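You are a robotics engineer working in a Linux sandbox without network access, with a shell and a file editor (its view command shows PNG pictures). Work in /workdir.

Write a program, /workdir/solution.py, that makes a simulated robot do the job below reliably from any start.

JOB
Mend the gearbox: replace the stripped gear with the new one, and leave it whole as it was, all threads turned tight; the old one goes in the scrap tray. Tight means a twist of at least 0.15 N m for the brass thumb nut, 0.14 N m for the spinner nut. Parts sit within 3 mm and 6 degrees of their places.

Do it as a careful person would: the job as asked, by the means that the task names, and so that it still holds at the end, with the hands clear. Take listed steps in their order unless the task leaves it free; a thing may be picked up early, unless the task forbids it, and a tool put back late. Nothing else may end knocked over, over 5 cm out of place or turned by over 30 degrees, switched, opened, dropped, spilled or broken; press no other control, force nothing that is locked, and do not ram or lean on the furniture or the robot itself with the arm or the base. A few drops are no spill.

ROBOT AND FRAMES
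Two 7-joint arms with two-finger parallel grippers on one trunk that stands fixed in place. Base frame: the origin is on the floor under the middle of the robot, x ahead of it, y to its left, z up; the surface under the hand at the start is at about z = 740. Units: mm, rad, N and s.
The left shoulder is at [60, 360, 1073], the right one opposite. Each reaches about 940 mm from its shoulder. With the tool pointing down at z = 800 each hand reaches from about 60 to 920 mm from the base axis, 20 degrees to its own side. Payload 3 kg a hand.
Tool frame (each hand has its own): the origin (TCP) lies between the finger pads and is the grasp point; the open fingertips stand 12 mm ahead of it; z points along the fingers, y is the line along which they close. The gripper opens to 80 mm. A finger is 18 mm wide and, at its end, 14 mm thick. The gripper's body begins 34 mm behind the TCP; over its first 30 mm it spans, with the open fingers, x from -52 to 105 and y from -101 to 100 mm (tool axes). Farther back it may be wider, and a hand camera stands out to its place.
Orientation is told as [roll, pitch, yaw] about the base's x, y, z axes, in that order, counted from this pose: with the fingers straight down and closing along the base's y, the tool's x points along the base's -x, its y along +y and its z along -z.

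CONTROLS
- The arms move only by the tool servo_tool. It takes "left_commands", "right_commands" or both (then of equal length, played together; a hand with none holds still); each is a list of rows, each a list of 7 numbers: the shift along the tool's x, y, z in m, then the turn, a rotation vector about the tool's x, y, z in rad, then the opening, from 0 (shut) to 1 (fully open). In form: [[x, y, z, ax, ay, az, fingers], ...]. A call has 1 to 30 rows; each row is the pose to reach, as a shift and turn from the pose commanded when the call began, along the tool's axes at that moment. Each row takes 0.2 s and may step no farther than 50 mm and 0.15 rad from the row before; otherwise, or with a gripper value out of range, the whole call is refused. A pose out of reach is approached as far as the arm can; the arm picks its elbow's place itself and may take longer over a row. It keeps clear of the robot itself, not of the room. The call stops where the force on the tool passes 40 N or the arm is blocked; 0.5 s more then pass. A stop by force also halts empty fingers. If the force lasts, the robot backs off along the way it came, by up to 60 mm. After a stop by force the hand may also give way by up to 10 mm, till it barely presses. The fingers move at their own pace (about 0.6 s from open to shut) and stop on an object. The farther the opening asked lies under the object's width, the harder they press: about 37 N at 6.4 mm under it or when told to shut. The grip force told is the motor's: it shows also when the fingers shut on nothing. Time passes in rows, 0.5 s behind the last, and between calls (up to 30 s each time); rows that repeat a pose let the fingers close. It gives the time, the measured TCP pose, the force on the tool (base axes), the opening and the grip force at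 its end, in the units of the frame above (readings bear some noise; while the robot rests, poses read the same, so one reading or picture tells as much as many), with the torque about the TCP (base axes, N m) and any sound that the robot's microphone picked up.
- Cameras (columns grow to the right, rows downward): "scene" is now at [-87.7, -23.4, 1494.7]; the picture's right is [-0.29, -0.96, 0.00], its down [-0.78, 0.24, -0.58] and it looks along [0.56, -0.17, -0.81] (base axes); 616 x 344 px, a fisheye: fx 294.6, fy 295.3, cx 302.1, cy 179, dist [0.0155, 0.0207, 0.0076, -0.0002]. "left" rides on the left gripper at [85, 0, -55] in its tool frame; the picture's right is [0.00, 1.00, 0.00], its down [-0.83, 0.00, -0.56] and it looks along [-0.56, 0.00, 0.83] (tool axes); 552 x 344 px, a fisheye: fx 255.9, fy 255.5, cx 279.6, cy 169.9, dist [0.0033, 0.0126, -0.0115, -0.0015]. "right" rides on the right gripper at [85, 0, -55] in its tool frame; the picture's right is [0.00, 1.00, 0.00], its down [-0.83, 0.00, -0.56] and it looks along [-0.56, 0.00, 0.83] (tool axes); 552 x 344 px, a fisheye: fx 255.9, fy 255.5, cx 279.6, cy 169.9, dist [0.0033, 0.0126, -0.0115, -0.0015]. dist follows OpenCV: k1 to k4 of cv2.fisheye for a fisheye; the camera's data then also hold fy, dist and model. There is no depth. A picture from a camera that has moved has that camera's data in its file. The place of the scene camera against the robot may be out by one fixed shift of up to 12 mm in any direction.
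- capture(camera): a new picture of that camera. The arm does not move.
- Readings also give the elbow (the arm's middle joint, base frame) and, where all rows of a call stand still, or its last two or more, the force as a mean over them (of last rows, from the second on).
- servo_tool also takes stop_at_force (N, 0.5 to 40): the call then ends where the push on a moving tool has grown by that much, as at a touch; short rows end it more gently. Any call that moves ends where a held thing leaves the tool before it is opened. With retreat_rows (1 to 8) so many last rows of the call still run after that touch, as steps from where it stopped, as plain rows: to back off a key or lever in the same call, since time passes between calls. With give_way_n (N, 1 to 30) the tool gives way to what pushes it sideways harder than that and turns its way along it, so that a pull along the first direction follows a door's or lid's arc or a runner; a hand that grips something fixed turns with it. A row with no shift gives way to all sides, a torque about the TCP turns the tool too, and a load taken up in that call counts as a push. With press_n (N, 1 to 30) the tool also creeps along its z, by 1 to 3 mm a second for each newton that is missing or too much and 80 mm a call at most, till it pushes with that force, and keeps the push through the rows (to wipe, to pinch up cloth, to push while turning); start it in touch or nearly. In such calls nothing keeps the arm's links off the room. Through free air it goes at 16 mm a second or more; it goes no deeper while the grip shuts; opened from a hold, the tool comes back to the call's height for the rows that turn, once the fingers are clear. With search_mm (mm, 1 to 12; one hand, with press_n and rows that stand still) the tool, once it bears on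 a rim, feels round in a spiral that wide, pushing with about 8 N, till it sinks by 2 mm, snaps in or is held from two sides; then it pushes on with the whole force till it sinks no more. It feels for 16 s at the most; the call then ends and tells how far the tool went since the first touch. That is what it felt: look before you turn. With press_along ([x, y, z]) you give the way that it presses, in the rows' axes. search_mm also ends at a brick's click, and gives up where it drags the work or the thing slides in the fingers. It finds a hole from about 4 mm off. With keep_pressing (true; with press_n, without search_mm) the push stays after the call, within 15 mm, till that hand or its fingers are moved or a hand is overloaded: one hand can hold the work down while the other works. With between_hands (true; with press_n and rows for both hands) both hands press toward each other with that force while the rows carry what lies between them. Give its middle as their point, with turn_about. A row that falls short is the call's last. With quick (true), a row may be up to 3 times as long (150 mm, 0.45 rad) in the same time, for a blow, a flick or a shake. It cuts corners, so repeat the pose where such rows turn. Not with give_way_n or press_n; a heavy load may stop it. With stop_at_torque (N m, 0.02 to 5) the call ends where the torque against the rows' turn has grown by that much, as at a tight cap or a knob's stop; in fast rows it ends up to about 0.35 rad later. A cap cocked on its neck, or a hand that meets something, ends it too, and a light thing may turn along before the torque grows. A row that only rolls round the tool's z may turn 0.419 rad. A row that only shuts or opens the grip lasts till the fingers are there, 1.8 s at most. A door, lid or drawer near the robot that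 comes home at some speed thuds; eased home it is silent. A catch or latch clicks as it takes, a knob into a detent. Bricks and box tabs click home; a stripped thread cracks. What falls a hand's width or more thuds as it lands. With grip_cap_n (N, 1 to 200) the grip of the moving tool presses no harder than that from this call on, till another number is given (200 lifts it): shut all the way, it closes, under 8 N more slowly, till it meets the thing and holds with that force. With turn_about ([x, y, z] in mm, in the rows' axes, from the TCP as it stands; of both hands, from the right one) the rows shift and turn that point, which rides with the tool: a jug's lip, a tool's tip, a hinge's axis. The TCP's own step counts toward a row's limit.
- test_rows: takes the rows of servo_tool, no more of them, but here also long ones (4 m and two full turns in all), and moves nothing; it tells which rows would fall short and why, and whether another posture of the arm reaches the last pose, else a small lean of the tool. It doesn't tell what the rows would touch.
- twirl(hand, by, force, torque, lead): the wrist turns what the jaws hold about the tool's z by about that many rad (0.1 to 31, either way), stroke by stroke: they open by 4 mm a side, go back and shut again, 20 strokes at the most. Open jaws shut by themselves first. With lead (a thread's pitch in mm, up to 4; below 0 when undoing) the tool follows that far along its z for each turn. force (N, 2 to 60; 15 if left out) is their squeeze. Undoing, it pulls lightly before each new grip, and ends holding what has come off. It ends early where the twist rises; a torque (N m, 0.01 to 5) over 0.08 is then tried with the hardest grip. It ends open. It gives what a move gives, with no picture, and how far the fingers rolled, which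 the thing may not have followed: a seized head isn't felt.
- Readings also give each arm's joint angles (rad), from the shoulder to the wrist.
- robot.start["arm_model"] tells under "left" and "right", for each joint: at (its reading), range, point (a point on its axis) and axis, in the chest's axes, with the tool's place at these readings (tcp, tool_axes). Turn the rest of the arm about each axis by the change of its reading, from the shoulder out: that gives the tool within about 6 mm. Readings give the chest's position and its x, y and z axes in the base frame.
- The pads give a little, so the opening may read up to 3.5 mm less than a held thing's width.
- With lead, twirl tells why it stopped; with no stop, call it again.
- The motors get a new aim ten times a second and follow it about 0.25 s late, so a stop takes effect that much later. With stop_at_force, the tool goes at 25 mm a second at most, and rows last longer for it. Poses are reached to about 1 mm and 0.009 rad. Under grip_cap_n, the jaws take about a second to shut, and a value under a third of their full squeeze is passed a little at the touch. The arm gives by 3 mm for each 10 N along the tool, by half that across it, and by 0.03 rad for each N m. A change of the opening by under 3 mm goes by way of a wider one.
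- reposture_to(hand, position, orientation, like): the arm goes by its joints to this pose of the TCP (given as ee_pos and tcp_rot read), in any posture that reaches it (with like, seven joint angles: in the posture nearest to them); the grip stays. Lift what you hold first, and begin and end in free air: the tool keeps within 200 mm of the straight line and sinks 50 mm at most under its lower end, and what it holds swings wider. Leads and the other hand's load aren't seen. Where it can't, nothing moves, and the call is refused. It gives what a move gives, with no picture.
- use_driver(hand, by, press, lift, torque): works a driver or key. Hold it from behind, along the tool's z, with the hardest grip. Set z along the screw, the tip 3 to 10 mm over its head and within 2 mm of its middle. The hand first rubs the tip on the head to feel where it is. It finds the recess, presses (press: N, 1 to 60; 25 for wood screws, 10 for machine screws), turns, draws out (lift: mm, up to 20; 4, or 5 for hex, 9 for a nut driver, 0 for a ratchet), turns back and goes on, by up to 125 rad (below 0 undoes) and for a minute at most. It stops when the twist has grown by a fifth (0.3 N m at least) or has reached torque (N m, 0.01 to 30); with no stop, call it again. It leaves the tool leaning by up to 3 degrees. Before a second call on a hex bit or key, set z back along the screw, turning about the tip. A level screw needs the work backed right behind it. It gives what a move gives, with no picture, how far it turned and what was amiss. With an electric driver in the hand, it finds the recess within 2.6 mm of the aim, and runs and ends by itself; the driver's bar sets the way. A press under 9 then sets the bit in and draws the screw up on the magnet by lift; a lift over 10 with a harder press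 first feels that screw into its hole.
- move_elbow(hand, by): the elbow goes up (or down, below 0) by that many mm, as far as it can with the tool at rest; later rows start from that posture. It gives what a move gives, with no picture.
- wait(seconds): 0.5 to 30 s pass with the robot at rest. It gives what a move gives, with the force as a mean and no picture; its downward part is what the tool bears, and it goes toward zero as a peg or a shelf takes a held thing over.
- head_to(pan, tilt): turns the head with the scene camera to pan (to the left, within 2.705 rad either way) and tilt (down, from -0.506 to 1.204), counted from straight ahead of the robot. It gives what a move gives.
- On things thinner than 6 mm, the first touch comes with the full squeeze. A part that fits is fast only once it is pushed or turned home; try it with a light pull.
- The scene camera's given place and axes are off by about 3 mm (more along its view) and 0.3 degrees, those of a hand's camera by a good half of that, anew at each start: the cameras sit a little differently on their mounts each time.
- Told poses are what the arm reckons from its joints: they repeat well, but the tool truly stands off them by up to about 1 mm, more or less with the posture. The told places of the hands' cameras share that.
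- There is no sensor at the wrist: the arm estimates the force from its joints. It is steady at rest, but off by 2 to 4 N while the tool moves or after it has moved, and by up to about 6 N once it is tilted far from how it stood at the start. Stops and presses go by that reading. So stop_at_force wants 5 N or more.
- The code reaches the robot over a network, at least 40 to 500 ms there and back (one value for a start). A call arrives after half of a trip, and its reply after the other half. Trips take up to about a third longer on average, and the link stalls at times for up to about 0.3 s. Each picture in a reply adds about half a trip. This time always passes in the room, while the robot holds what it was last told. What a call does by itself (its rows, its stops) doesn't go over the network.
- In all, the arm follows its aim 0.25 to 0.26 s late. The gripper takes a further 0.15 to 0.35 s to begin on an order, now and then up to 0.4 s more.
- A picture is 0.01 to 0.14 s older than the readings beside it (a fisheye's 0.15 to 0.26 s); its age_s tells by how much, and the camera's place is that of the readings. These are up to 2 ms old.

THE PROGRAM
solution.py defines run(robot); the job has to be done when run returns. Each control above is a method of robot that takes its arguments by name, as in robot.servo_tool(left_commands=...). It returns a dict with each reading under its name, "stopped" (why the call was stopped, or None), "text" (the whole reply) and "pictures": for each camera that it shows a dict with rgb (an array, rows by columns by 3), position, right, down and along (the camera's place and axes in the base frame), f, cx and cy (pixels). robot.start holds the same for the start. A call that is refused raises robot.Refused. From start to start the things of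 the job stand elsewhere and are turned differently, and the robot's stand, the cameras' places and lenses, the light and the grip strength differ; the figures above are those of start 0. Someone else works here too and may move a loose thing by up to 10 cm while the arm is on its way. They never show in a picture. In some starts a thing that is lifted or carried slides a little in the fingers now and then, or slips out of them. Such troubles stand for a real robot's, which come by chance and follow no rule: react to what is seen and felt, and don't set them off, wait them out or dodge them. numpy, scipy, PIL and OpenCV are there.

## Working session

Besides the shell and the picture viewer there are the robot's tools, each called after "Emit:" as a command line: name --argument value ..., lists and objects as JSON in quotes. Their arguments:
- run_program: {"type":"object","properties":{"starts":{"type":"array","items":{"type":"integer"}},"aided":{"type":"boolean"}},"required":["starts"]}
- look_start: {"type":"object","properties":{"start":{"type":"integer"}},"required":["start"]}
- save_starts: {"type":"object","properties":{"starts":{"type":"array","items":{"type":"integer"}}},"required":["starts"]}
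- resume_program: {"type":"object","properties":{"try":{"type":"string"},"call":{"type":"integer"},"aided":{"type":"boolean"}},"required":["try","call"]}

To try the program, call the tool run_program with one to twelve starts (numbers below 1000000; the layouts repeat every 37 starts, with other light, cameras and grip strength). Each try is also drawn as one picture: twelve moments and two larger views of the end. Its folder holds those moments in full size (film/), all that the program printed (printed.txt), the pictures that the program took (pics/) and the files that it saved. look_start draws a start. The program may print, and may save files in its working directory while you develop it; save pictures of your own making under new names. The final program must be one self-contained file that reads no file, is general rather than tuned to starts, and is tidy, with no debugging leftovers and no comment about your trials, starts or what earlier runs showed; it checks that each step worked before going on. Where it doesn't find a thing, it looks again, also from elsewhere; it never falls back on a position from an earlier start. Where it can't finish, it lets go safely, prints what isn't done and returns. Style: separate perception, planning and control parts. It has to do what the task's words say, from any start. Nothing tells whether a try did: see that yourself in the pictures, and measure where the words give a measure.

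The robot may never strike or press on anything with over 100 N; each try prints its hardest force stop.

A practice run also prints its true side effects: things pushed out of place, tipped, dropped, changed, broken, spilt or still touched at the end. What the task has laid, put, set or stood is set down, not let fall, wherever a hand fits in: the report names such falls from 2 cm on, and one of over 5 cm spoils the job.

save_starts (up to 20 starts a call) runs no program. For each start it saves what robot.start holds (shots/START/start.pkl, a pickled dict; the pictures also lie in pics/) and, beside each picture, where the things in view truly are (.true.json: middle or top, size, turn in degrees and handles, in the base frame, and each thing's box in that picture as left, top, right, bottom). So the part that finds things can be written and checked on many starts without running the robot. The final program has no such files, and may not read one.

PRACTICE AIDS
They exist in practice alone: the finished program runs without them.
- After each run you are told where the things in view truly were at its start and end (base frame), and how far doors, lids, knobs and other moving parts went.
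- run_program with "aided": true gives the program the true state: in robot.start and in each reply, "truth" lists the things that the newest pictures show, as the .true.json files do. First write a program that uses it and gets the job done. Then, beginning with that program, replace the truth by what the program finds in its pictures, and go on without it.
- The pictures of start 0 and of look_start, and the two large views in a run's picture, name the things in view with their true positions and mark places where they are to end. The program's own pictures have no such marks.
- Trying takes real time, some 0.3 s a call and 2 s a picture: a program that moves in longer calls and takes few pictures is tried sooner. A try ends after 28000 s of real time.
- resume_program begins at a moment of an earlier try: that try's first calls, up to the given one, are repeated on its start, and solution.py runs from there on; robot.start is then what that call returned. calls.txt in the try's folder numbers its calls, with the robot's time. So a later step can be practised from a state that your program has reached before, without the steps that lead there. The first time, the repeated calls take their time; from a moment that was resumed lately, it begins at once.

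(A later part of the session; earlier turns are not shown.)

```bash
cd /workdir && cat dev/p_plan.py
```

```text
# ----------------------------------------------------------------------------------------
# Planning
# ----------------------------------------------------------------------------------------

TRAVEL_HEIGHT = SHAFT_TOP + NEW_GEAR.grip + 14
CARRY_HEIGHT = TABLE + NEW_GEAR.height + 3
PORCH = 135.0
DRAG_OPENING = 4.0
BLADE_PITCH = -0.2
ARM_LENGTH = 712.0
UPPER_ARM, FOREARM = 326.6, 392.8
WRIST_BACKBEND = 0.24
TILTS = np.radians([0, *(sign * tilt for tilt in (10, 14, 17, 20, 25, 30, 35) for sign in (-1, 1)), -37, 45, 52, 56])
BOARD_SLOTS = {SPINNER: (-102, 0), NUTS[0]: (-104, 60), NUTS[1]: (-104, -60),
               PROPELLER: (-40, 0), GUARD: (17, 22)}


@dataclass(frozen=True)
class Arm:
    """What an arm can reach. Its side is 1 for the left one and -1 for the right one."""
    side: int
    shoulder: tuple

    def azimuth(self, xy):
        return float(np.arctan2(xy[1] - self.shoulder[1], xy[0] - self.shoulder[0]))

    def yaw_range(self, xy, outward=3.2):
        """The yaws at a place that keep the last joint off its limits."""
        return sorted(self.azimuth(xy) + self.side * np.array([-outward, 1.5]))

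    def nearest_yaw(self, xy, yaw, period=2 * np.pi):
        """Of the yaws that come to the same, the one that suits the wrist best."""
        middle = np.mean(self.yaw_range(xy))
        return float(middle + wrap(yaw - middle, period))

    def easy_yaw(self, thing):
        """The yaw that suits the wrist for looking at the thing or gripping it."""
        if thing.kind.round or not thing.kind.width:
            return self.azimuth(thing.pos)
        return self.nearest_yaw(thing.pos, thing.yaw, np.pi)

    def reaches(self, pose):
        """Leaning far towards the shoulder does not count, as it brings the wrist down."""
        along = pose.axes[:, 2]
        back = pose.pos - 207 * along - self.shoulder
        aside = back - (back @ along) * along
        wrist = back - 88 * aside / np.linalg.norm(aside)
        span = np.linalg.norm(wrist)
        low, high = self.yaw_range(pose.pos, outward=2.4 if pose.pitch > 0.7 else 3.2)
        if span > ARM_LENGTH or not low <= pose.yaw <= high:
            return False
        bend = np.arccos((FOREARM ** 2 + span ** 2 - UPPER_ARM ** 2) / (2 * FOREARM * span))
        tool_outward = np.arctan2(along[:2] @ heading(self.azimuth(pose.pos)), -along[2])
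        return tool_outward < np.arccos(-wrist[2] / span) - bend + WRIST_BACKBEND

    def turning_place(self, start, end):
        """Where the hand can turn from the one pose's attitude to the other's."""
        place = min(start.pos, end.pos, key=lambda pos: distance(pos, self.shoulder))[:2]
        if start.leans or end.leans:
            free_reach = ARM_LENGTH - 100 * max(abs(start.pitch), abs(end.pitch)) ** 2
            return place - max(0.0, distance(place, self.shoulder) - free_reach) * heading(self.azimuth(place))
        return place

    def lookout(self, forward=0.0, outward=0.0):
        """A high pose from which the camera overlooks the bench."""
        return Pose(np.add(self.shoulder, (570 + forward, self.side * (outward - 140), 55)))

    def rest(self):
        """A pose out of the other arm's way."""
        return self.lookout(-160, 260)


@dataclass(frozen=True)
class Hold:
    """A way to hold a part. To centre it, the hand grips it twice, crosswise."""
    arm: Arm
    pitch: float = 0.0
    centred: bool = False
    turn: float = 0.0       # from the part's x: none or half a turn

    @property
    def sweep(self):
        return -self.arm.side * QUARTER * self.centred

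    def serves_as(self, other):
        return replace(self, centred=self.centred and other.centred, turn=other.turn) == other

    def righting(self, lean):
        """The hold for setting the part down with as much of its lean taken out as can be."""
        pitch = np.clip(self.pitch - lean * np.cos(self.turn), min(TILTS), max(TILTS))
        return replace(self, pitch=float(pitch), centred=False)


def ways_to_hold(kind, arms):
    turns = () if kind.on_edge else (0.0,) if kind.round else (0.0, np.pi)
    return [Hold(arm, pitch, turn=turn) for pitch, turn, arm in product(TILTS, turns, arms)]


def shell(ranges):
    """Points on the surface of a box."""
    points = box(*(np.linspace(low, high, int(abs(high - low) / 8) + 2) for low, high in ranges))
    return points[((points == points.min(axis=0)) | (points == points.max(axis=0))).any(axis=1)]


@lru_cache
def hand_points(opening):
    return np.vstack([shell(ranges) for ranges in finger_boxes(opening) + BODY_BOXES])


def footprint(thing):
    mask = BENCH.blank()
    for piece in thing.pieces:
        fill_hull(mask, BENCH.cells(piece))
    return mask


class Terrain:
    """The heights of all that stands on the bench; the leaflets lean back from their foot."""

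    def __init__(self, things, leaflets):
        depth = np.maximum.accumulate(leaflets, axis=1).cumsum(axis=1) * BENCH.cell
        self.heights = TABLE + np.minimum(LEAFLET_SLOPE * depth, LEAFLET_HEIGHT)
        for piece in pieces_of(things):
            top = fill_hull(BENCH.blank(), BENCH.cells(piece)) * piece[:, 2].max()
            self.heights = np.maximum(self.heights, top)
        self.padded = maximum_filter(self.heights, 3)

    def settled(self, thing, spread=0.7):
        """The thing at the height of what lies under its foot."""
        foot = thing.pos + spread * (thing.pieces[0] - thing.pos)
        support = self.heights[fill_hull(BENCH.blank(), BENCH.cells(foot)) > 0].max(initial=TABLE)
        return replace(thing, pos=at(thing.pos, support), slope=0.0)

    def is_level_under(self, thing):
        return np.ptp(self.heights[grown(footprint(thing), 5)]) < 2

    def climbs(self, way):
        """The highest step that each spot of a thing meets as it slides along the way."""
        foot = BENCH.points(TABLE)[footprint(way[0]) > 0]
        tracks = np.array([foot + step.pos - way[0].pos for step in way])
        lowest_so_far = np.minimum.accumulate(BENCH.read(self.padded, tracks))
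        return (BENCH.read(self.heights, tracks[1:]) - lowest_so_far[:-1]).max(axis=0)

    def ledges(self, thing):
        """The thing at each height near it on which it may be resting, with where there is room for it."""
        if not thing.kind.round:        # a long part can lean on anything
            heights = np.unique(np.maximum(thing.pos[2] + np.arange(-28, 29, 7), TABLE))
            yield from ((replace(thing, pos=at(thing.pos, z)), BENCH.blank() == 0) for z in heights)
            return
        levels = np.unique(self.heights[BENCH.within(thing.kind.radius + 10, thing.pos)])
        solid = cv2.morphologyEx(self.heights, cv2.MORPH_OPEN, disc(2))     # all but pins and thin walls
        for z in levels[(np.diff(levels, prepend=0) > 2.5) & (np.abs(levels - thing.pos[2]) < 30)]:
            borne = grown(np.abs(self.heights - z) < 3, 0.6 * thing.kind.radius)
            yield replace(thing, pos=at(thing.pos, z)), borne & ~grown(solid > z + 3, 0.35 * thing.kind.width)

    def hides(self, thing, eye):
        line = np.linspace(thing.point(0, up=thing.kind.height), eye, 60)[6:]
        return (BENCH.read(self.heights, line) > line[:, 2]).any()

    def lowest(self, pose, opening, margin=0.0):
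        """The lowest TCP height at which the hand, so placed and turned, is still clear."""
        points = hand_points(opening) @ pose.axes.T
        places = [pose.pos + at(margin * heading(k * QUARTER), 0) for k in range(4 if margin else 1)]
        return max((BENCH.read(self.padded, place + points) - points[:, 2]).max() for place in places)


def grip_pose(thing, yaw, pitch=0.0):
    pose = Pose(thing.point(thing.kind.offset * np.cos(yaw - thing.yaw), up=thing.kind.grip), yaw, pitch)
    return pose.shifted(-thing.kind.depth * pose.axes[:, 2])


def plan_grip(hold, thing, terrain):
    """The pose with the most room for gripping or setting down the thing in this way, or None."""
    arm = hold.arm
    if thing.kind.round:
        yaws = arm.easy_yaw(thing) + np.radians(sorted(range(-180, 181, 10), key=abs))
    else:
        yaws = [arm.nearest_yaw(thing.pos, thing.yaw + hold.turn)]

    def raise_needed(pose, margin):
        return 1 - pose.pos[2] + max(terrain.lowest(pose.turned(turn), thing.kind.width + FINGER_ROOM, margin)
                                     for turn in np.linspace(0, hold.sweep, 7 if hold.sweep else 1))

    poses = [grip_pose(thing, yaw, hold.pitch) for yaw in yaws]
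    poses = [pose for pose in poses if arm.reaches(pose) and arm.reaches(pose.turned(hold.sweep))
             and raise_needed(pose, 0) < thing.kind.leeway]
    for allowed, margin, pose in product((1.5, thing.kind.leeway), (12, 6, 0), poses):
        higher = raise_needed(pose, margin)
        if higher < allowed:
            return pose.shifted(max(higher, 0) * UP)
    return None


def plan_hold(holds, thing, terrain):
    """The first of the holds that can be had, or None; for a toppled thing, the one that rights it most."""
    holds = sorted(holds, key=lambda hold: -round(abs(hold.righting(thing.kind.lean).pitch - hold.pitch), 3))
    return next((hold for hold in holds if plan_grip(hold, thing, terrain)), None)


def plan_pick(arms, wanted, thing, terrain):
    """How to regard the thing and a hold for picking it up, best one of the wanted holds; or None."""
    for kind in [thing.kind] + [thing.kind.as_lump()] * bool(thing.kind.lean):
        option = replace(thing, kind=kind)
        hold = plan_hold(wanted * kind.upright + ways_to_hold(kind, arms), option, terrain)
        if hold:
            return option, hold
    return None


def drag_ways(thing, stand, terrain):
    """Ways to slide the thing without lifting it, the smoothest first, each with the spot to press on."""
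    if distance(thing.pos, stand.pos) < 8:      # it hangs on the shaft, so it can only swing round
        turns = np.linspace(0, wrap(stand.yaw + QUARTER - thing.yaw, np.pi), 8)
        yield from product([[replace(thing, yaw=thing.yaw + turn) for turn in turns]], (44, -44))
    elif thing.pos[2] < TABLE + 20:
        spots = np.array([0] if thing.kind.round else [0, 0.85, -0.85]) * thing.kind.radius
        angles = [*np.radians((180, 135, 225, 90, 270, 45, 315, 0)), thing.yaw, thing.yaw + np.pi]
        ways = [[thing.shifted(at(part * heading(angle), 0)) for part in np.linspace(0, length, 14)]
                for length, angle in product((40, 70, 100, 130, 160), angles)]
        ways.sort(key=lambda way: ((terrain.climbs(way) > 2).sum(), not terrain.is_level_under(way[-1])))
        for way in ways:
            if terrain.climbs(way).max() < 10:
                yield from product([way[:-1] + [terrain.settled(way[-1])]], spots)


def plan_drag(arms, thing, stand, table, terrain):
    """An arm, the poses in which it slides the thing to where it can be gripped, and the result; or None.

    What stands on edge falls flat on the way.
    """
    near_edge, kind = grown(~table, 40), thing.kind.part if thing.kind.on_edge else thing.kind
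    holds = [hold for hold in ways_to_hold(kind, arms) if not hold.pitch or kind.lean]
    for way, spot in drag_ways(thing, stand, terrain):
        result = replace(way[-1], kind=kind)
        if BENCH.read(near_edge, result.pos) or not plan_hold(holds, result, terrain):
            continue
        for pitch, arm, yaw in product(TILTS, arms, np.radians(range(0, 360, 15))):
            attitude = Pose(np.zeros(3), arm.nearest_yaw(thing.pos, yaw), pitch)
            tips = [step.point(spot, up=thing.kind.height + 9 * abs(np.sin(pitch))) for step in way]
            poses = [attitude.shifted(tip - FINGERTIP * attitude.axes[:, 2]) for tip in tips]
            if all(arm.reaches(pose) and terrain.lowest(pose, DRAG_OPENING) < pose.pos[2] + 1 for pose in poses):
                return arm, poses, result
    return None


def plan_carry(arm, load, start, goal, stand, terrain):
    """Poses that take the load to above the goal, low enough that a slip does no harm.

    The gearbox is left and approached from the front, the shortest way across it.
    """
    pivot = stand.point(0, PORCH)
    if (min(distance(start.pos, stand.pos), distance(goal.pos, stand.pos)) > PORCH - 5
            or distance(pivot, arm.shoulder) > ARM_LENGTH):
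        pivot = arm.turning_place(start, goal)
    path = [start]
    for corner in (start.over(pivot), goal.over(pivot), goal):
        path += path[-1].line_to(corner.at_height(start.pos[2]), step=30)
    corners = np.vstack(load.kind.pieces)
    bulk = load.thing.pos + spun(shell(zip(corners.min(axis=0), corners.max(axis=0))), load.thing.yaw)
    points = np.vstack([hand_points(load.kind.width), load.pose.to_tool(bulk)])
    floor = np.maximum(maximum_filter(terrain.heights, footprint=disc(5)) + 8, CARRY_HEIGHT)
    needs = []
    for pose in path:
        placed = pose.to_base(points)
        needs.append(pose.pos[2] + (BENCH.read(floor, placed) - placed[:, 2]).max())
    heights = maximum_filter(needs, 3)
    first = start.at_height(max(heights[0], start.pos[2]))
    return [first, first] + [pose.at_height(z) for pose, z in zip(path[1:], heights[1:])]


def plan_slot(hold, part, board, terrain):
    """The part as it will lie on the parts board, or None. The board's free end faces the robot."""
    board = replace(board, yaw=wrap(board.yaw, np.pi))
    place = board.point(*BOARD_SLOTS[part])
    slot = Thing(part, place, hold.arm.nearest_yaw(place, board.yaw + QUARTER, np.pi))
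    slot = Terrain([board], BENCH.blank()).settled(slot)
    is_free = terrain.settled(slot, spread=1.2).pos[2] <= slot.pos[2]
    return slot if is_free and plan_grip(hold, slot, terrain) else None


def plan_tray_place(hold, part, tray, terrain):
    """The part as it will stand in the tray when held in this way, or None."""
    for along, across in product((0, -26, 26), (0, -13, 13)):
        thing = Thing(part, tray.point(along, across, up=4))
        if plan_grip(hold, thing, terrain):
            return thing
    return None


def in_tray(thing, tray):
    along, across, _ = np.abs(spun(thing.pos - tray.pos, -tray.yaw))
    return along < 48 and across < 33


def free_room(part, places, yaw, mat, terrain):
    """How much bare mat would be left around the part at each of the places."""
    room = distance_transform_edt(mat & (terrain.heights <= TABLE), BENCH.cell)
    half_width = np.vstack(part.pieces)[:, 1].max()
    spine = spun(np.outer(np.linspace(-1, 1, 9), (part.radius - half_width, 0, 0)), yaw)
    return BENCH.read(room, places[..., None, :] + spine).min(axis=-1) - half_width


def plan_free_place(part, holds, near, mat, terrain):
    """The part as it will stand on the bare mat at a place that suits all the holds."""
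    places, options = BENCH.points(TABLE)[::5, ::5], []
    elbow_room = distance_transform_edt(terrain.heights < DECK, BENCH.cell)[::5, ::5]
    for yaw in [0.0] if part.round else np.radians(range(-90, 270, 45)):
        room = free_room(part, places, yaw, mat, terrain)
        costs = (np.linalg.norm(places - at(near, TABLE), axis=-1)
                 - 6 * np.minimum(room, 50) - 4 * np.minimum(elbow_room, 130))
        options += zip(costs[room > 12], (Thing(part, place, yaw) for place in places[room > 12]))
    for _, thing in sorted(options, key=lambda option: option[0]):
        if all(distance(thing.pos, hold.arm.shoulder) < ARM_LENGTH + 50 and plan_grip(hold, thing, terrain)
               for hold in holds):
            return thing
    raise Trouble(f"there is no free place for the {part.name}")


def plan_turnover(arm):
    """Where the arm shows the propeller to the other one, and that one's poses to a blade and through the turn."""
    side = arm.side
    showing = Pose(np.add(arm.shoulder, (560, -300 * side, -155)), -side * QUARTER)
    blade = Pose(showing.pos + (0, -80 * side, PROPELLER.level - PROPELLER.grip), 0, BLADE_PITCH, side * QUARTER)
    ready = blade.shifted((0, -70 * side, 0))
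    return showing, [ready.shifted((-60, -100 * side, 120)), ready, blade], replace(blade, pitch=BLADE_PITCH + np.pi)


def plan_look(arm, pose, terrain):
    """The nearest upright pose that the arm reaches and that is clear of the terrain."""
    pose = Pose(pose.pos, pose.yaw)
    for _ in range(60):
        pose = replace(pose, yaw=float(np.clip(pose.yaw, *arm.yaw_range(pose.pos))))
        raised = pose.at_height(max(pose.pos[2], terrain.lowest(pose, FULL_OPENING, 12) + 15))
        if arm.reaches(raised):
            return raised
        pose = pose.shifted(at(-10 * heading(arm.azimuth(pose.pos)), 0))
    return arm.lookout()


def viewpoints(arm, thing, terrain):
    """Poses to look for the thing from, each with how far from its last place to search."""
    above = Pose(at(thing.pos, TRAVEL_HEIGHT), arm.easy_yaw(thing))
    yield plan_look(arm, above, terrain), 130
    crosswise = above.turned(arm.side * (QUARTER if arm.side * above.yaw < -0.8 else -QUARTER))
    yield plan_look(arm, crosswise, terrain), 130
    for k, turn in product(range(4), (0, -arm.side * np.pi)):
        around = above.shifted(at(140 * heading(k * QUARTER), 50))
        yield plan_look(arm, replace(around, yaw=arm.azimuth(around.pos) + turn), terrain), 300
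    yield arm.lookout(), 600


def slant_viewpoints(arm, thing, terrain):
    """Poses close to the thing that show it slantwise from three sides."""
    height = min(2 * thing.kind.radius + 45, 130)
    poses = [plan_look(arm, Pose(thing.pos + at((47 - 0.85 * height) * heading(yaw), height), yaw), terrain)
             for yaw in arm.azimuth(thing.pos) + arm.side * np.array([1.2, -0.9, -3.0, 0.15, -1.95])]
    return sorted(poses, key=lambda pose: terrain.hides(thing, pose.to_base(CAMERA_PLACE)))[:3]
```

```bash
cd /workdir && cat dev/p_perc.py; cat dev/p_dbg.py dev/p_inj.py dev/p_test.py
```

```text
# ----------------------------------------------------------------------------------------
# Perception
# ----------------------------------------------------------------------------------------

CAMERA_PLACE = np.array([85.0, 0.0, -55.0])
CAMERA_AXES = np.array([[0, 1, 0], [-0.8271, 0, -0.5621], [-0.5621, 0, 0.8271]])
IMAGE_CIRCLE = 275.0
PALM_ROW = 120.0
GLARE = 238

# log(red / green) and log(blue / green), counted from the colour of the mat
COLOURS = {"mat": (0.0, 0.0), "blue": (-0.02, 0.2), "grey": (0.22, -0.08), "tan": (0.47, -0.47),
           "brass": (0.55, -1.1), "red": (1.05, -0.18)}
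CLOSE_LIKENESS = 0.7
GOOD_LIKENESS = 0.58
FAIR_LIKENESS = 0.45
FAINT_LIKENESS = 0.25


def project(picture, rays):
    """Fisheye pixels of rays given in the camera's axes."""
    off_axis = np.maximum(np.hypot(rays[..., 0], rays[..., 1]), 1e-9)
    angle = np.arctan2(off_axis, rays[..., 2])
    bent = angle * np.polyval([*picture["dist"][::-1], 1], np.minimum(angle, 1.3) ** 2)
    return (rays[..., :2] * (bent / off_axis)[..., None] * [picture["f"], picture["fy"]]
            + [picture["cx"], picture["cy"]])


def log_colours(picture, blur):
    return np.log(gaussian_filter(picture["rgb"].astype(np.float32), (blur, blur, 0)) + 4)


def chroma(picture):
    logs = log_colours(picture, 0.9)
    return logs[..., [0, 2]] - logs[..., [1]]


def mat_colour(picture):
    """The commonest greenish colour, which serves as the camera's white balance."""
    colours = chroma(picture)[picture["rgb"].max(axis=2) > 50]
    colours = colours[colours[:, 0] <= np.percentile(colours[:, 0], 25)]
    return np.median(colours, axis=0)


def mount_error(picture, opening):
    """How far the camera sits off its told place (tool axes), from the outline of the pads."""
    inner, outer = opening / 2, opening / 2 + 9.5
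    edges = [((9, outer, -2.3), (9, outer, 7.7), (0, 1, 0)),
             ((9, inner + 2.5, 9.7), (9, outer - 1.5, 9.7), (0, 0, 1)),
             ((7, outer, -4.3), (-8.3, outer, -4.3), (0, 1, 0)),
             ((-10.3, inner + 2, -4.3), (-10.3, outer - 2, -4.3), (-1, 0, 0))]
    points, outward = [], []
    for (start, end, out), mirror in product(edges, ((1, 1, 1), (1, -1, 1))):
        line = np.linspace(start, end, 8) * mirror - CAMERA_PLACE
        first, last, beside = project(picture, np.array(
            [line[0], line[-1], line[0] + 0.1 * np.multiply(out, mirror)]) @ CAMERA_AXES.T)
        normal = (last - first)[::-1] * (1, -1) / np.linalg.norm(last - first)
        points.extend(line)
        outward.extend([normal * np.sign(normal @ (beside - first))] * len(line))
    points, outward = np.array(points), np.array(outward)
    grey = gaussian_filter(picture["rgb"].mean(axis=2), 0.7)

    def contrast(errors, gap):
        pixels = project(picture, (points - errors[..., None, :]) @ CAMERA_AXES.T)
        return [map_coordinates(grey, np.moveaxis(pixels + side * gap * outward, -1, 0)[::-1], order=1)
                for side in (1, -1)]

    grid = np.array(list(product(np.arange(-6, 6.1, 0.75), repeat=3)))
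    bright, dark = np.sqrt(contrast(grid, 2.0))
    rough = grid[np.clip(bright - dark, -2, 2).mean(axis=1).argmax()]
    weights = 1 / np.maximum(np.subtract(*contrast(rough, 3.0)), 25)
    return minimize(lambda error: -np.subtract(*contrast(error, 1.0)) @ weights, rough, method="Nelder-Mead",
                    options={"initial_simplex": rough + np.vstack([np.zeros(3), 0.5 * np.eye(3)]),
                             "xatol": 0.02}).x


class Grid:
    """A square raster on the table, with rows along y and columns along x."""

    def __init__(self, centre, half, cell):
        self.cell, self.size = cell, 2 * int(np.ceil(half / cell)) + 1
        self.corner = np.array(centre[:2], float) - cell * (self.size // 2)

    def points(self, z):
        xs, ys = np.meshgrid(*(self.corner[:, None] + self.cell * np.arange(self.size)))
        return np.stack([xs, ys, np.full_like(xs, z)], axis=-1)

    def cells(self, points):
        return (points[..., :2] - self.corner) / self.cell

    def blank(self):
        return np.zeros((self.size, self.size), np.uint8)

    def read(self, raster, points):
        cells = np.clip(np.round(self.cells(points)).astype(int), 0, self.size - 1)
        return raster[cells[..., 1], cells[..., 0]]

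    def within(self, reach, centre):
        return np.linalg.norm(self.points(centre[2]) - centre, axis=-1) <= reach


BENCH = Grid((600, 0), 750, 3.0)


def fill_hull(mask, points):
    cv2.fillConvexPoly(mask, cv2.convexHull(np.round(points * 16).astype(np.int32)), 1, shift=4)
    return mask


def hull_of(mask):
    blank = np.zeros(mask.shape, np.uint8)
    return fill_hull(blank, np.argwhere(mask)[:, ::-1]) if mask.any() else blank


def patches(mask):
    """The connected parts of a mask of the bench that are larger than a hand."""
    count, labels, stats, _ = cv2.connectedComponentsWithStats(mask.astype(np.uint8))
    return [labels == i for i in range(1, count) if stats[i, cv2.CC_STAT_AREA] * BENCH.cell ** 2 > 120 ** 2]


def pieces_of(things):
    return [piece for thing in things for piece in thing.pieces]


def disc(radius):
    return cv2.getStructuringElement(cv2.MORPH_ELLIPSE, (2 * int(round(radius)) + 1,) * 2)


def grown(mask, by):
    """A mask of the bench, grown by that many mm."""
    return cv2.dilate(mask.astype(np.uint8), disc(by / BENCH.cell)) > 0


class View:
    """A picture of a hand camera, sorted into colours; what the hand hides counts as unseen."""

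    def __init__(self, picture, error, mat, hiding):
        self.picture = picture
        self.axes = np.array([picture["right"], picture["down"], picture["along"]])
        self.eye = picture["position"] + self.axes.T @ CAMERA_AXES @ error
        gaps = chroma(picture)[:, :, None] - mat - np.array(list(COLOURS.values()))
        self.colours = np.square(gaps).sum(axis=-1).argmin(axis=-1)
        rows, columns = np.indices(self.colours.shape) - np.reshape([picture["cy"], picture["cx"]], (2, 1, 1))
        self.seen = (np.hypot(rows, columns) < IMAGE_CIRCLE) & (rows < PALM_ROW) & ~self.covered_by(hiding)

    def pixels(self, points):
        return project(self.picture, (points - self.eye) @ self.axes.T)

    def silhouette(self, pieces):
        mask = np.zeros(self.colours.shape, np.uint8)
        for piece in pieces:
            fill_hull(mask, self.pixels(piece))
        return mask

    def covered_by(self, pieces):
        return cv2.dilate(self.silhouette(pieces), disc(5)) > 0

    def confine(self, table):
        """Count whatever is seen beyond the table as unseen."""
        rim = max(cv2.findContours(table.astype(np.uint8), cv2.RETR_EXTERNAL, cv2.CHAIN_APPROX_NONE)[0], key=len)
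        rim = self.pixels(prism(BENCH.corner + BENCH.cell * rim[:, 0], (TABLE,)))
        self.seen &= cv2.fillPoly(np.zeros(self.seen.shape, np.uint8), [np.round(rim).astype(np.int32)], 1) > 0

    def showing(self, colour):
        return self.seen & (self.colours == list(COLOURS).index(colour))

    def flatten(self, image, grid, z):
        """The image laid onto the level plane at height z."""
        pixels = self.pixels(grid.points(z)).astype(np.float32)
        return cv2.remap(image.astype(np.float32), pixels[..., 0], pixels[..., 1], cv2.INTER_LINEAR)

    def pixel_size(self, thing):
        return float(max(np.linalg.norm(thing.pos - self.eye) / self.picture["f"], thing.kind.radius / 120))

    def evidence(self, guess, others):
        """1 where the guess's colour shows, -1 where it does not, 0 where glare or other things leave it open."""
        colour, pieces, z = guess.kind.colour, pieces_of(others), guess.pos[2] + guess.kind.level
        alike = pieces_of(other for other in others if other.kind.colour == colour)
        if colour != "red":     # the other colours are easily mistaken
            alike += [piece for piece in pieces if piece[:, 2].max() > guess.pos[2] + 3]
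            alike += [mark for other in others for mark in other.marks]
        hiding = [np.maximum(piece, (-np.inf, -np.inf, z)) for piece in pieces if piece[:, 2].max() > z]
        clear = self.seen & ~self.covered_by(hiding) & (self.picture["rgb"][..., 1] < GLARE)
        return np.where(self.showing(colour), ~self.covered_by(alike), -1 * clear)

    def sharpened(self, evidence):
        """The evidence with its borders put where the picture is half way between the two sides."""
        showing = (evidence > 0).astype(np.uint8)
        core, ground = cv2.erode(showing, disc(1)) > 0, cv2.dilate(showing, disc(4)) == 0
        if not core.any():
            return evidence
        image = gaussian_filter(self.picture["rgb"].astype(np.float32), (0.5, 0.5, 0))
        inner, outer = (image[tuple(distance_transform_edt(~side, return_indices=True)[1])]
                        for side in (core, ground))
        share = ((image - outer) * (inner - outer)).sum(axis=-1) / (np.square(inner - outer).sum(axis=-1) + 1)
        return np.where(core | ground | (evidence == 0), evidence, np.clip(2 * share - 1, -1, 1))

    def outline(self, thing, cell, border, in_perspective=True):
        """The thing's outline on its level, and the grid that it is drawn on."""
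        z = thing.pos[2] + thing.kind.level
        pieces = thing.pieces[:thing.kind.shown]
        if in_perspective:
            pieces = [self.eye + (piece - self.eye) * (z - self.eye[2]) / (piece[:, 2:] - self.eye[2])
                      for piece in pieces]
        grid = Grid(thing.pos, np.abs(np.vstack(pieces) - thing.pos)[:, :2].max() + border, cell)
        shape = grid.blank()
        for piece in pieces:
            fill_hull(shape, grid.cells(piece))
        return shape, grid

    def fit(self, evidence, guess, reach, turns, cell, softness, in_perspective=True, allowed=None):
        """The place and turn within reach at which the outline suits the evidence best."""
        grid = Grid(guess.pos, reach + 1.5 * guess.kind.radius + 6 * softness, cell)
        flat = self.flatten(evidence, grid, guess.pos[2] + guess.kind.level)
        flat = np.subtract(*(cv2.GaussianBlur(flat, (0, 0), k * softness / cell) for k in (1, 2.5)))
        places = grid.points(guess.pos[2])
        within = grid.within(reach, guess.pos) & (allowed is None or BENCH.read(allowed, places))
        if not within.any():
            return None
        fits = []
        for turn in (0,) if guess.kind.round else np.radians(turns):
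            shape, _ = self.outline(replace(guess, yaw=guess.yaw + turn), cell, cell, in_perspective)
            scores = cv2.filter2D(flat, -1, shape / shape.sum())[within]
            fits.append((scores.max(), Thing(guess.kind, places[within][scores.argmax()], guess.yaw + turn)))
        return best(fits)[1]

    def likeness(self, evidence, thing):
        """1 if the thing's colour fills its outline and is absent around it, 0 if nothing differs."""
        pixel = self.pixel_size(thing)
        shape, grid = self.outline(thing, pixel, 10 * pixel)
        flat = self.flatten(evidence, grid, thing.pos[2] + thing.kind.level)
        around = cv2.dilate(shape, disc(8)) > cv2.dilate(shape, disc(3))
        inside, outside = (part.mean() / max(np.abs(part).mean(), 0.6)
                           for part in (flat[cv2.erode(shape, disc(1)) > 0], flat[around]))
        return float(inside - outside) / 2 if (flat[shape > 0] > 0).mean() > 0.2 else 0.0

    def find(self, guess, reach, others=(), allowed=None):
        """The likeness and the best match for the guess's kind at its height within reach."""
        evidence = self.evidence(guess, others)
        cell = float(np.clip(guess.kind.radius / 15, 1, 4))
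        thing = self.fit(evidence, guess, reach, range(-90, 90, 6), cell, 2 * cell + 2, False, allowed)
        if thing is None:
            return 0.0, guess
        pixel = self.pixel_size(thing)
        thing = self.fit(evidence, thing, 8 + 6 * pixel, range(-8, 9, 2), pixel, 2.5 * pixel)
        thing = self.fit(evidence, thing, 3 * pixel, np.arange(-1.5, 1.6, 0.5), pixel / 2, 2.5 * pixel)
        return self.likeness(evidence, thing), thing

    def centred_on_holes(self, thing):
        """The thing moved so that the holes in its top lie on the dark spots seen there."""
        grid = Grid(thing.pos, max(abs(along) + radius for along, radius in thing.kind.holes) + 10, 0.2)
        places = grid.points(thing.pos[2])
        pattern = np.zeros(places.shape[:2], np.float32)
        for along, radius in thing.kind.holes:
            beyond = np.linalg.norm(places - thing.point(along), axis=-1) - radius
            hole, rim = (-2.5 < beyond) & (beyond < 0), (0 < beyond) & (beyond < 2.5)
            pattern += (rim / rim.sum() - hole / hole.sum()) / len(thing.kind.holes)
        light = self.flatten(log_colours(self.picture, 0.6)[..., 0], grid, thing.pos[2] + thing.kind.height)
        near = grid.within(6, thing.pos)
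        scores = cv2.filter2D(light, -1, pattern)[near]
        return replace(thing, pos=places[near][scores.argmax()]) if scores.max() > 0.2 else thing

    def on_bench(self, mask):
        return self.flatten(mask, BENCH, TABLE) > 0.5

    def paper(self, ignoring):
        """Where on the bench something bright and colourless is seen."""
        green = self.picture["rgb"][..., 1]
        bright = green > np.median(green[self.showing("mat")])
        return self.on_bench(self.showing("grey") & bright & ~self.covered_by(pieces_of(ignoring)))


class Camera:
    """A hand camera, calibrated on a picture of the bench that it took with open fingers."""

    def __init__(self, picture, opening):
        self.error, self.mat = mount_error(picture, opening), mat_colour(picture)

    def view(self, picture, hiding):
        return View(picture, self.error, self.mat, hiding)


def best(matches):
    return max(matches, key=lambda match: match[0])


def attitudes(views, guess, allowed, others):
    """For each attitude of the part, the score and the place that suit views from all round best."""
    part, cell = guess.kind, max(0.6, guess.kind.radius / 40)
    evidence = [view.sharpened(view.evidence(guess, others)) for view in views]

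    def match(thing, reach, turns):
        grid = Grid(thing.pos, reach + part.radius + 1.3 * part.height, cell)
        flats = [view.flatten(image, grid, thing.pos[2] + part.level) for view, image in zip(views, evidence)]
        places = grid.points(thing.pos[2])
        within = grid.within(reach, thing.pos) & BENCH.read(allowed, places)
        for turn in (0,) if thing.kind.round else np.radians(turns):
            turned = replace(thing, yaw=thing.yaw + turn)
            scores = sum(cv2.filter2D(flat, -1, view.outline(turned, cell, cell)[0].astype(np.float32))
                         for view, flat in zip(views, flats)) + np.where(within, 0, -np.inf)
            yield scores.max(), replace(turned, pos=places.reshape(-1, 3)[scores.argmax()])

    for kind in (part, *map(part.toppled, part.leans), *map(part.rolled, part.rolls)):
        _, thing = best(match(replace(guess, kind=kind), 30, range(0, 360, 15) if kind.lean else (-10, 0, 10)))
        yield best(match(thing, 6, range(-9, 10, 3)))


def freely_fitted(views, thing, others):
    """The score and the pose of a long part, which may lie at any height and slope."""
    evidence = [view.sharpened(view.evidence(thing, others)) for view in views]

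    def moved(by):
        yaw, slope = by[3:] / thing.kind.radius
        return Thing(thing.kind, thing.pos + by[:3], thing.yaw + yaw, slope)

    def misfit(by):
        pieces = moved(by).pieces
        return -sum(image[view.silhouette(pieces) > 0].sum() for view, image in zip(views, evidence))

    change = np.zeros(5)
    for size in (8, -4):
        result = minimize(misfit, change, method="Nelder-Mead", bounds=[(-12, 12)] * 4 + [(-35, 35)],
                          options={"initial_simplex": change + size * np.eye(6, 5), "xatol": 0.3, "fatol": 20})
        change = result.x
    return -result.fun, moved(change)


def recognise(views, guesses, others):
    """The likeness and the pose of the part near one of the guesses, each with where it may lie."""
    matches = map(best, zip(*(attitudes(views, guess, allowed, others) for guess, allowed in guesses)))
    _, thing = best((score, thing) if thing.kind.part.round else freely_fitted(views, thing, others)
                    for score, thing in matches)
    return np.mean(sorted(view.likeness(view.evidence(thing, others), thing) for view in views)[1:]), thing


def find_mat(views):
    """Where the bench is bare, small stains aside."""
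    mat = np.any([view.on_bench(view.showing("mat")) for view in views], axis=0)
    mat = max(patches(mat), key=np.sum, default=mat).astype(np.uint8)
    return cv2.morphologyEx(mat, cv2.MORPH_CLOSE, disc(4)) > 0


def find_leaflets(views, mat, ignoring):
    """Where large sheets of paper stand on the bench."""
    table, sheets = cv2.erode(hull_of(mat), disc(5)), BENCH.blank()
    paper = np.any([view.paper(ignoring) for view in views], axis=0) & ~mat
    for patch in patches(cv2.morphologyEx(table * paper, cv2.MORPH_OPEN, disc(2))):
        sheets |= hull_of(patch)
    return sheets > 0


import json as _json
np.set_printoptions(precision=2, suppress=True, linewidth=220)
_log = open('log.txt', 'w'); _meta = open('meta.jsonl', 'w'); _last = {}
def LOG(*a):
    _log.write('%7.1f ' % _last.get('time', 0) + ' '.join(map(str, a)) + '\n'); _log.flush()
def TRUTH(name):
    return [t for t in _last.get('truth', []) if name in t['name'] and 'centre' in t]
class Spy:
    def __init__(s, r):
        s._r = r; s.start = r.start; s.Refused = r.Refused; _last.update(r.start); s.n = 0
    def __getattr__(s, name):
        f = getattr(s._r, name)
        def call(**k):
            import sys
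            o = f(**k); s.n += 1
            fr = sys._getframe(1); names = []
            while fr and len(names) < 12:
                names.append(fr.f_code.co_name); fr = fr.f_back
            names = [n for n in names if n not in ('play', 'servo', 'try_move', 'move', 'follow', 'fly', 'sink', '_servo', 'g', 'run', '_run', 'persist', 'mend')]
            if 'time' in o: _last.update({a: b for a, b in o.items() if a != 'truth'})
            if 'truth' in o: _last['truth'] = o['truth']
            h = k.get('hand') or k.get('camera') or ('right' if 'right_commands' in k else 'left')
            if name == 'capture':
                _meta.write(_json.dumps({'n': s.n, 'camera': h, 'by': names, **{a: b for a, b in _last.items() if a.endswith(('ee_pos', 'tcp_rot', 'width')) or a in ('truth', 'time')}}) + '\n'); _meta.flush()
                LOG('#%d' % s.n, 'capture', h, '<'.join(names[:4])); return o
            if name in ('test_rows', 'head_to'):
                LOG('#%d' % s.n, name, o.get('text', '')[:200].replace('\n', '|')); return o
            p = np.array(o[h + '_ee_pos']); near = ''
            if o[h + '_gripper_force'] > 3:
                for t in o.get('truth', []):
                    if 'centre' in t and np.linalg.norm(np.array(t['centre']) - p) < 45 and 'board' not in t['name'] and 'tray' not in t['name']:
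                        near += ' {%s %s y%.0f t%s}' % (t['name'].replace('slow flyer ', '').replace('brass thumb ', '')[:8], np.round(np.array(t['centre']) - p, 1), t['yaw'], t['tilt'])
            ex = {a: b for a, b in o.items() if not a.startswith(('left', 'right', 'chest', 'head', 'text', 'truth', 'pictures', 'time')) and b}
            if 'stopped' in ex: ex['stopped'] = ex['stopped'][:90]
            LOG('#%d' % s.n, '<'.join(names[:3]), h[0], p, o[h + '_tcp_rot'], 'F', o[h + '_wrist_force'], 'Tz', o[h + '_ft_torque'][2], 'w', o[h + '_gripper_width'], 'g%.0f' % o[h + '_gripper_force'],
                'j3 %.1f j7 %.1f' % (o[h + '_joint angles'][2], o[h + '_joint angles'][6]), near, ex or '')
            return o
        return call
_run = run
def run(robot):
    try:
        _run(Spy(robot))
    except Exception:
        import traceback; LOG(traceback.format_exc()); print(traceback.format_exc()[-600:])


# ---- practice harness: log decisions, and (with P_SLIP > 0) let parts go in mid-carry
import sys as _sys
P_SLIP = float('@P@'); MAXROW = float('@R@'); ONLY = '@O@'
_rng = np.random.default_rng(); _inj = {'left': None, 'count': {}}
_KEY = {'first': 'thumb', 'second': 'thumb', 'spinner': 'spinner', 'new': 'new gear', 'stripped': 'stripped', 'guard': 'guard', 'propeller': 'slow flyer'}
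def TR(part, near):
    T = TRUTH(_KEY[part.name.split()[0]])
    t = min(T, key=lambda t: distance(t['centre'], near), default=None)
    return t and (t['centre'], 'yaw', t['yaw'], 'tilt', t['tilt'])
def _wrap(cls, name, after):
    f = getattr(cls, name)
    def g(self, *a, **k):
        r = f(self, *a, **k); after(self, r, *a); return r
    setattr(cls, name, g)
def _ex(self, r, hand, guess, terrain):
    t = self.things[guess.kind]
    LOG('EXAMINE', guess.kind.name, guess.pos, r, *((t.pos, 'yaw %.0f lean %.0f' % (np.degrees(t.yaw), np.degrees(t.kind.lean + t.kind.roll)) + ' slope %.0f' % np.degrees(t.slope) + ' astray' * bool(t.kind.astray)) if r else ()), 'TRUE', TR(guess.kind, guess.pos))
_wrap(Bench, 'examine', _ex)
_wrap(Job, 'get_at', lambda s, r, part, w: LOG('GETAT', part.name, r[0].pos, 'lean %.0f' % np.degrees(r[0].kind.lean), 'lump' * bool(r[0].kind.slack > 4), 'side', r[1].arm.side, 'pitch %.0f' % np.degrees(r[1].pitch), 'turn %.0f' % np.degrees(r[1].turn)))
_wrap(Job, 'make_room', lambda s, r, t: LOG('DRAG-ROOM made for', t.kind.name))
_wrap(Hand, 'drag', lambda s, r, poses: LOG('DRAG', poses[0], poses[-1].pos))
_wrap(Job, 'note_mishap', lambda s, r, part, m: LOG('MISHAP', m))
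def _up(self, r, hand, thing):
    n = _inj['count'].get(thing.kind.part, 0)
    ok = not thing.kind.astray and n < 3 and (ONLY == 'all' or any(w in thing.kind.name for w in ONLY.split(',')))
    _inj['left'] = _rng.uniform(0, MAXROW) if ok and _rng.random() < P_SLIP else None
_wrap(Bench, 'take_up', _up)
def _servo(self, steps, **options):
    fr = _sys._getframe(1); names = []
    while fr: names.append(fr.f_code.co_name); fr = fr.f_back
    if self.load and _inj['left'] is not None and 'start_thread' not in names[:4] and self.opening == 0:
        w = 1.0 if 'carry' in names else 0.5
        k = int(_inj['left'] / w)
        if k < len(steps) and steps[k][0].pos[2] - self.load.hang(steps[k][0]) > TABLE + 12 and ('carry' in names or 'detach' in names or k + 5 < len(steps)):
            _inj['left'] = None; part = self.load.kind.part; _inj['count'][part] = _inj['count'].get(part, 0) + 1
            wide = min(self.load.kind.width + 5, 80)
            rest = (steps[k:] + steps[-1:] * 5)[:5]
            LOG('INJECT', part.name, steps[k][0].pos, [n for n in names if n in ('detach', 'carry', 'lower', 'slide_on', 'start_thread')])
            load, self.load = self.load, None
            if k > 22: _servo0(self, steps[:k - 10], **options)
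            _servo0(self, steps[(k - 10) * (k > 22):k] + [(p, wide + 1e-3 * i) for i, (p, _) in enumerate(rest)], **options)
            _servo0(self, [(self.aim, 0.0)] * 2)
            self.load = load; self.stopped = 'the held thing left the tool'; self.adopt_reading(); self.check_load()
            return
        _inj['left'] = max(0, _inj['left'] - w * len(steps))
    _servo0(self, steps, **options)
_servo0 = Hand.servo; Hand.servo = _servo
if P_SLIP: ATTEMPTS = 14


_init = Job.__init__
def _init2(self, robot):
    _init(self, robot)
    def reset(part):
        _inj['count'].clear()
    loop = [('r', reset, GUARD), ('fg', self.fit, GUARD), ('fp', self.fit, PROPELLER), ('sp', self.strip, PROPELLER), ('sg', self.strip, GUARD)]
    self.steps = self.steps[:5] + loop * 2
Job.__init__ = _init2
```

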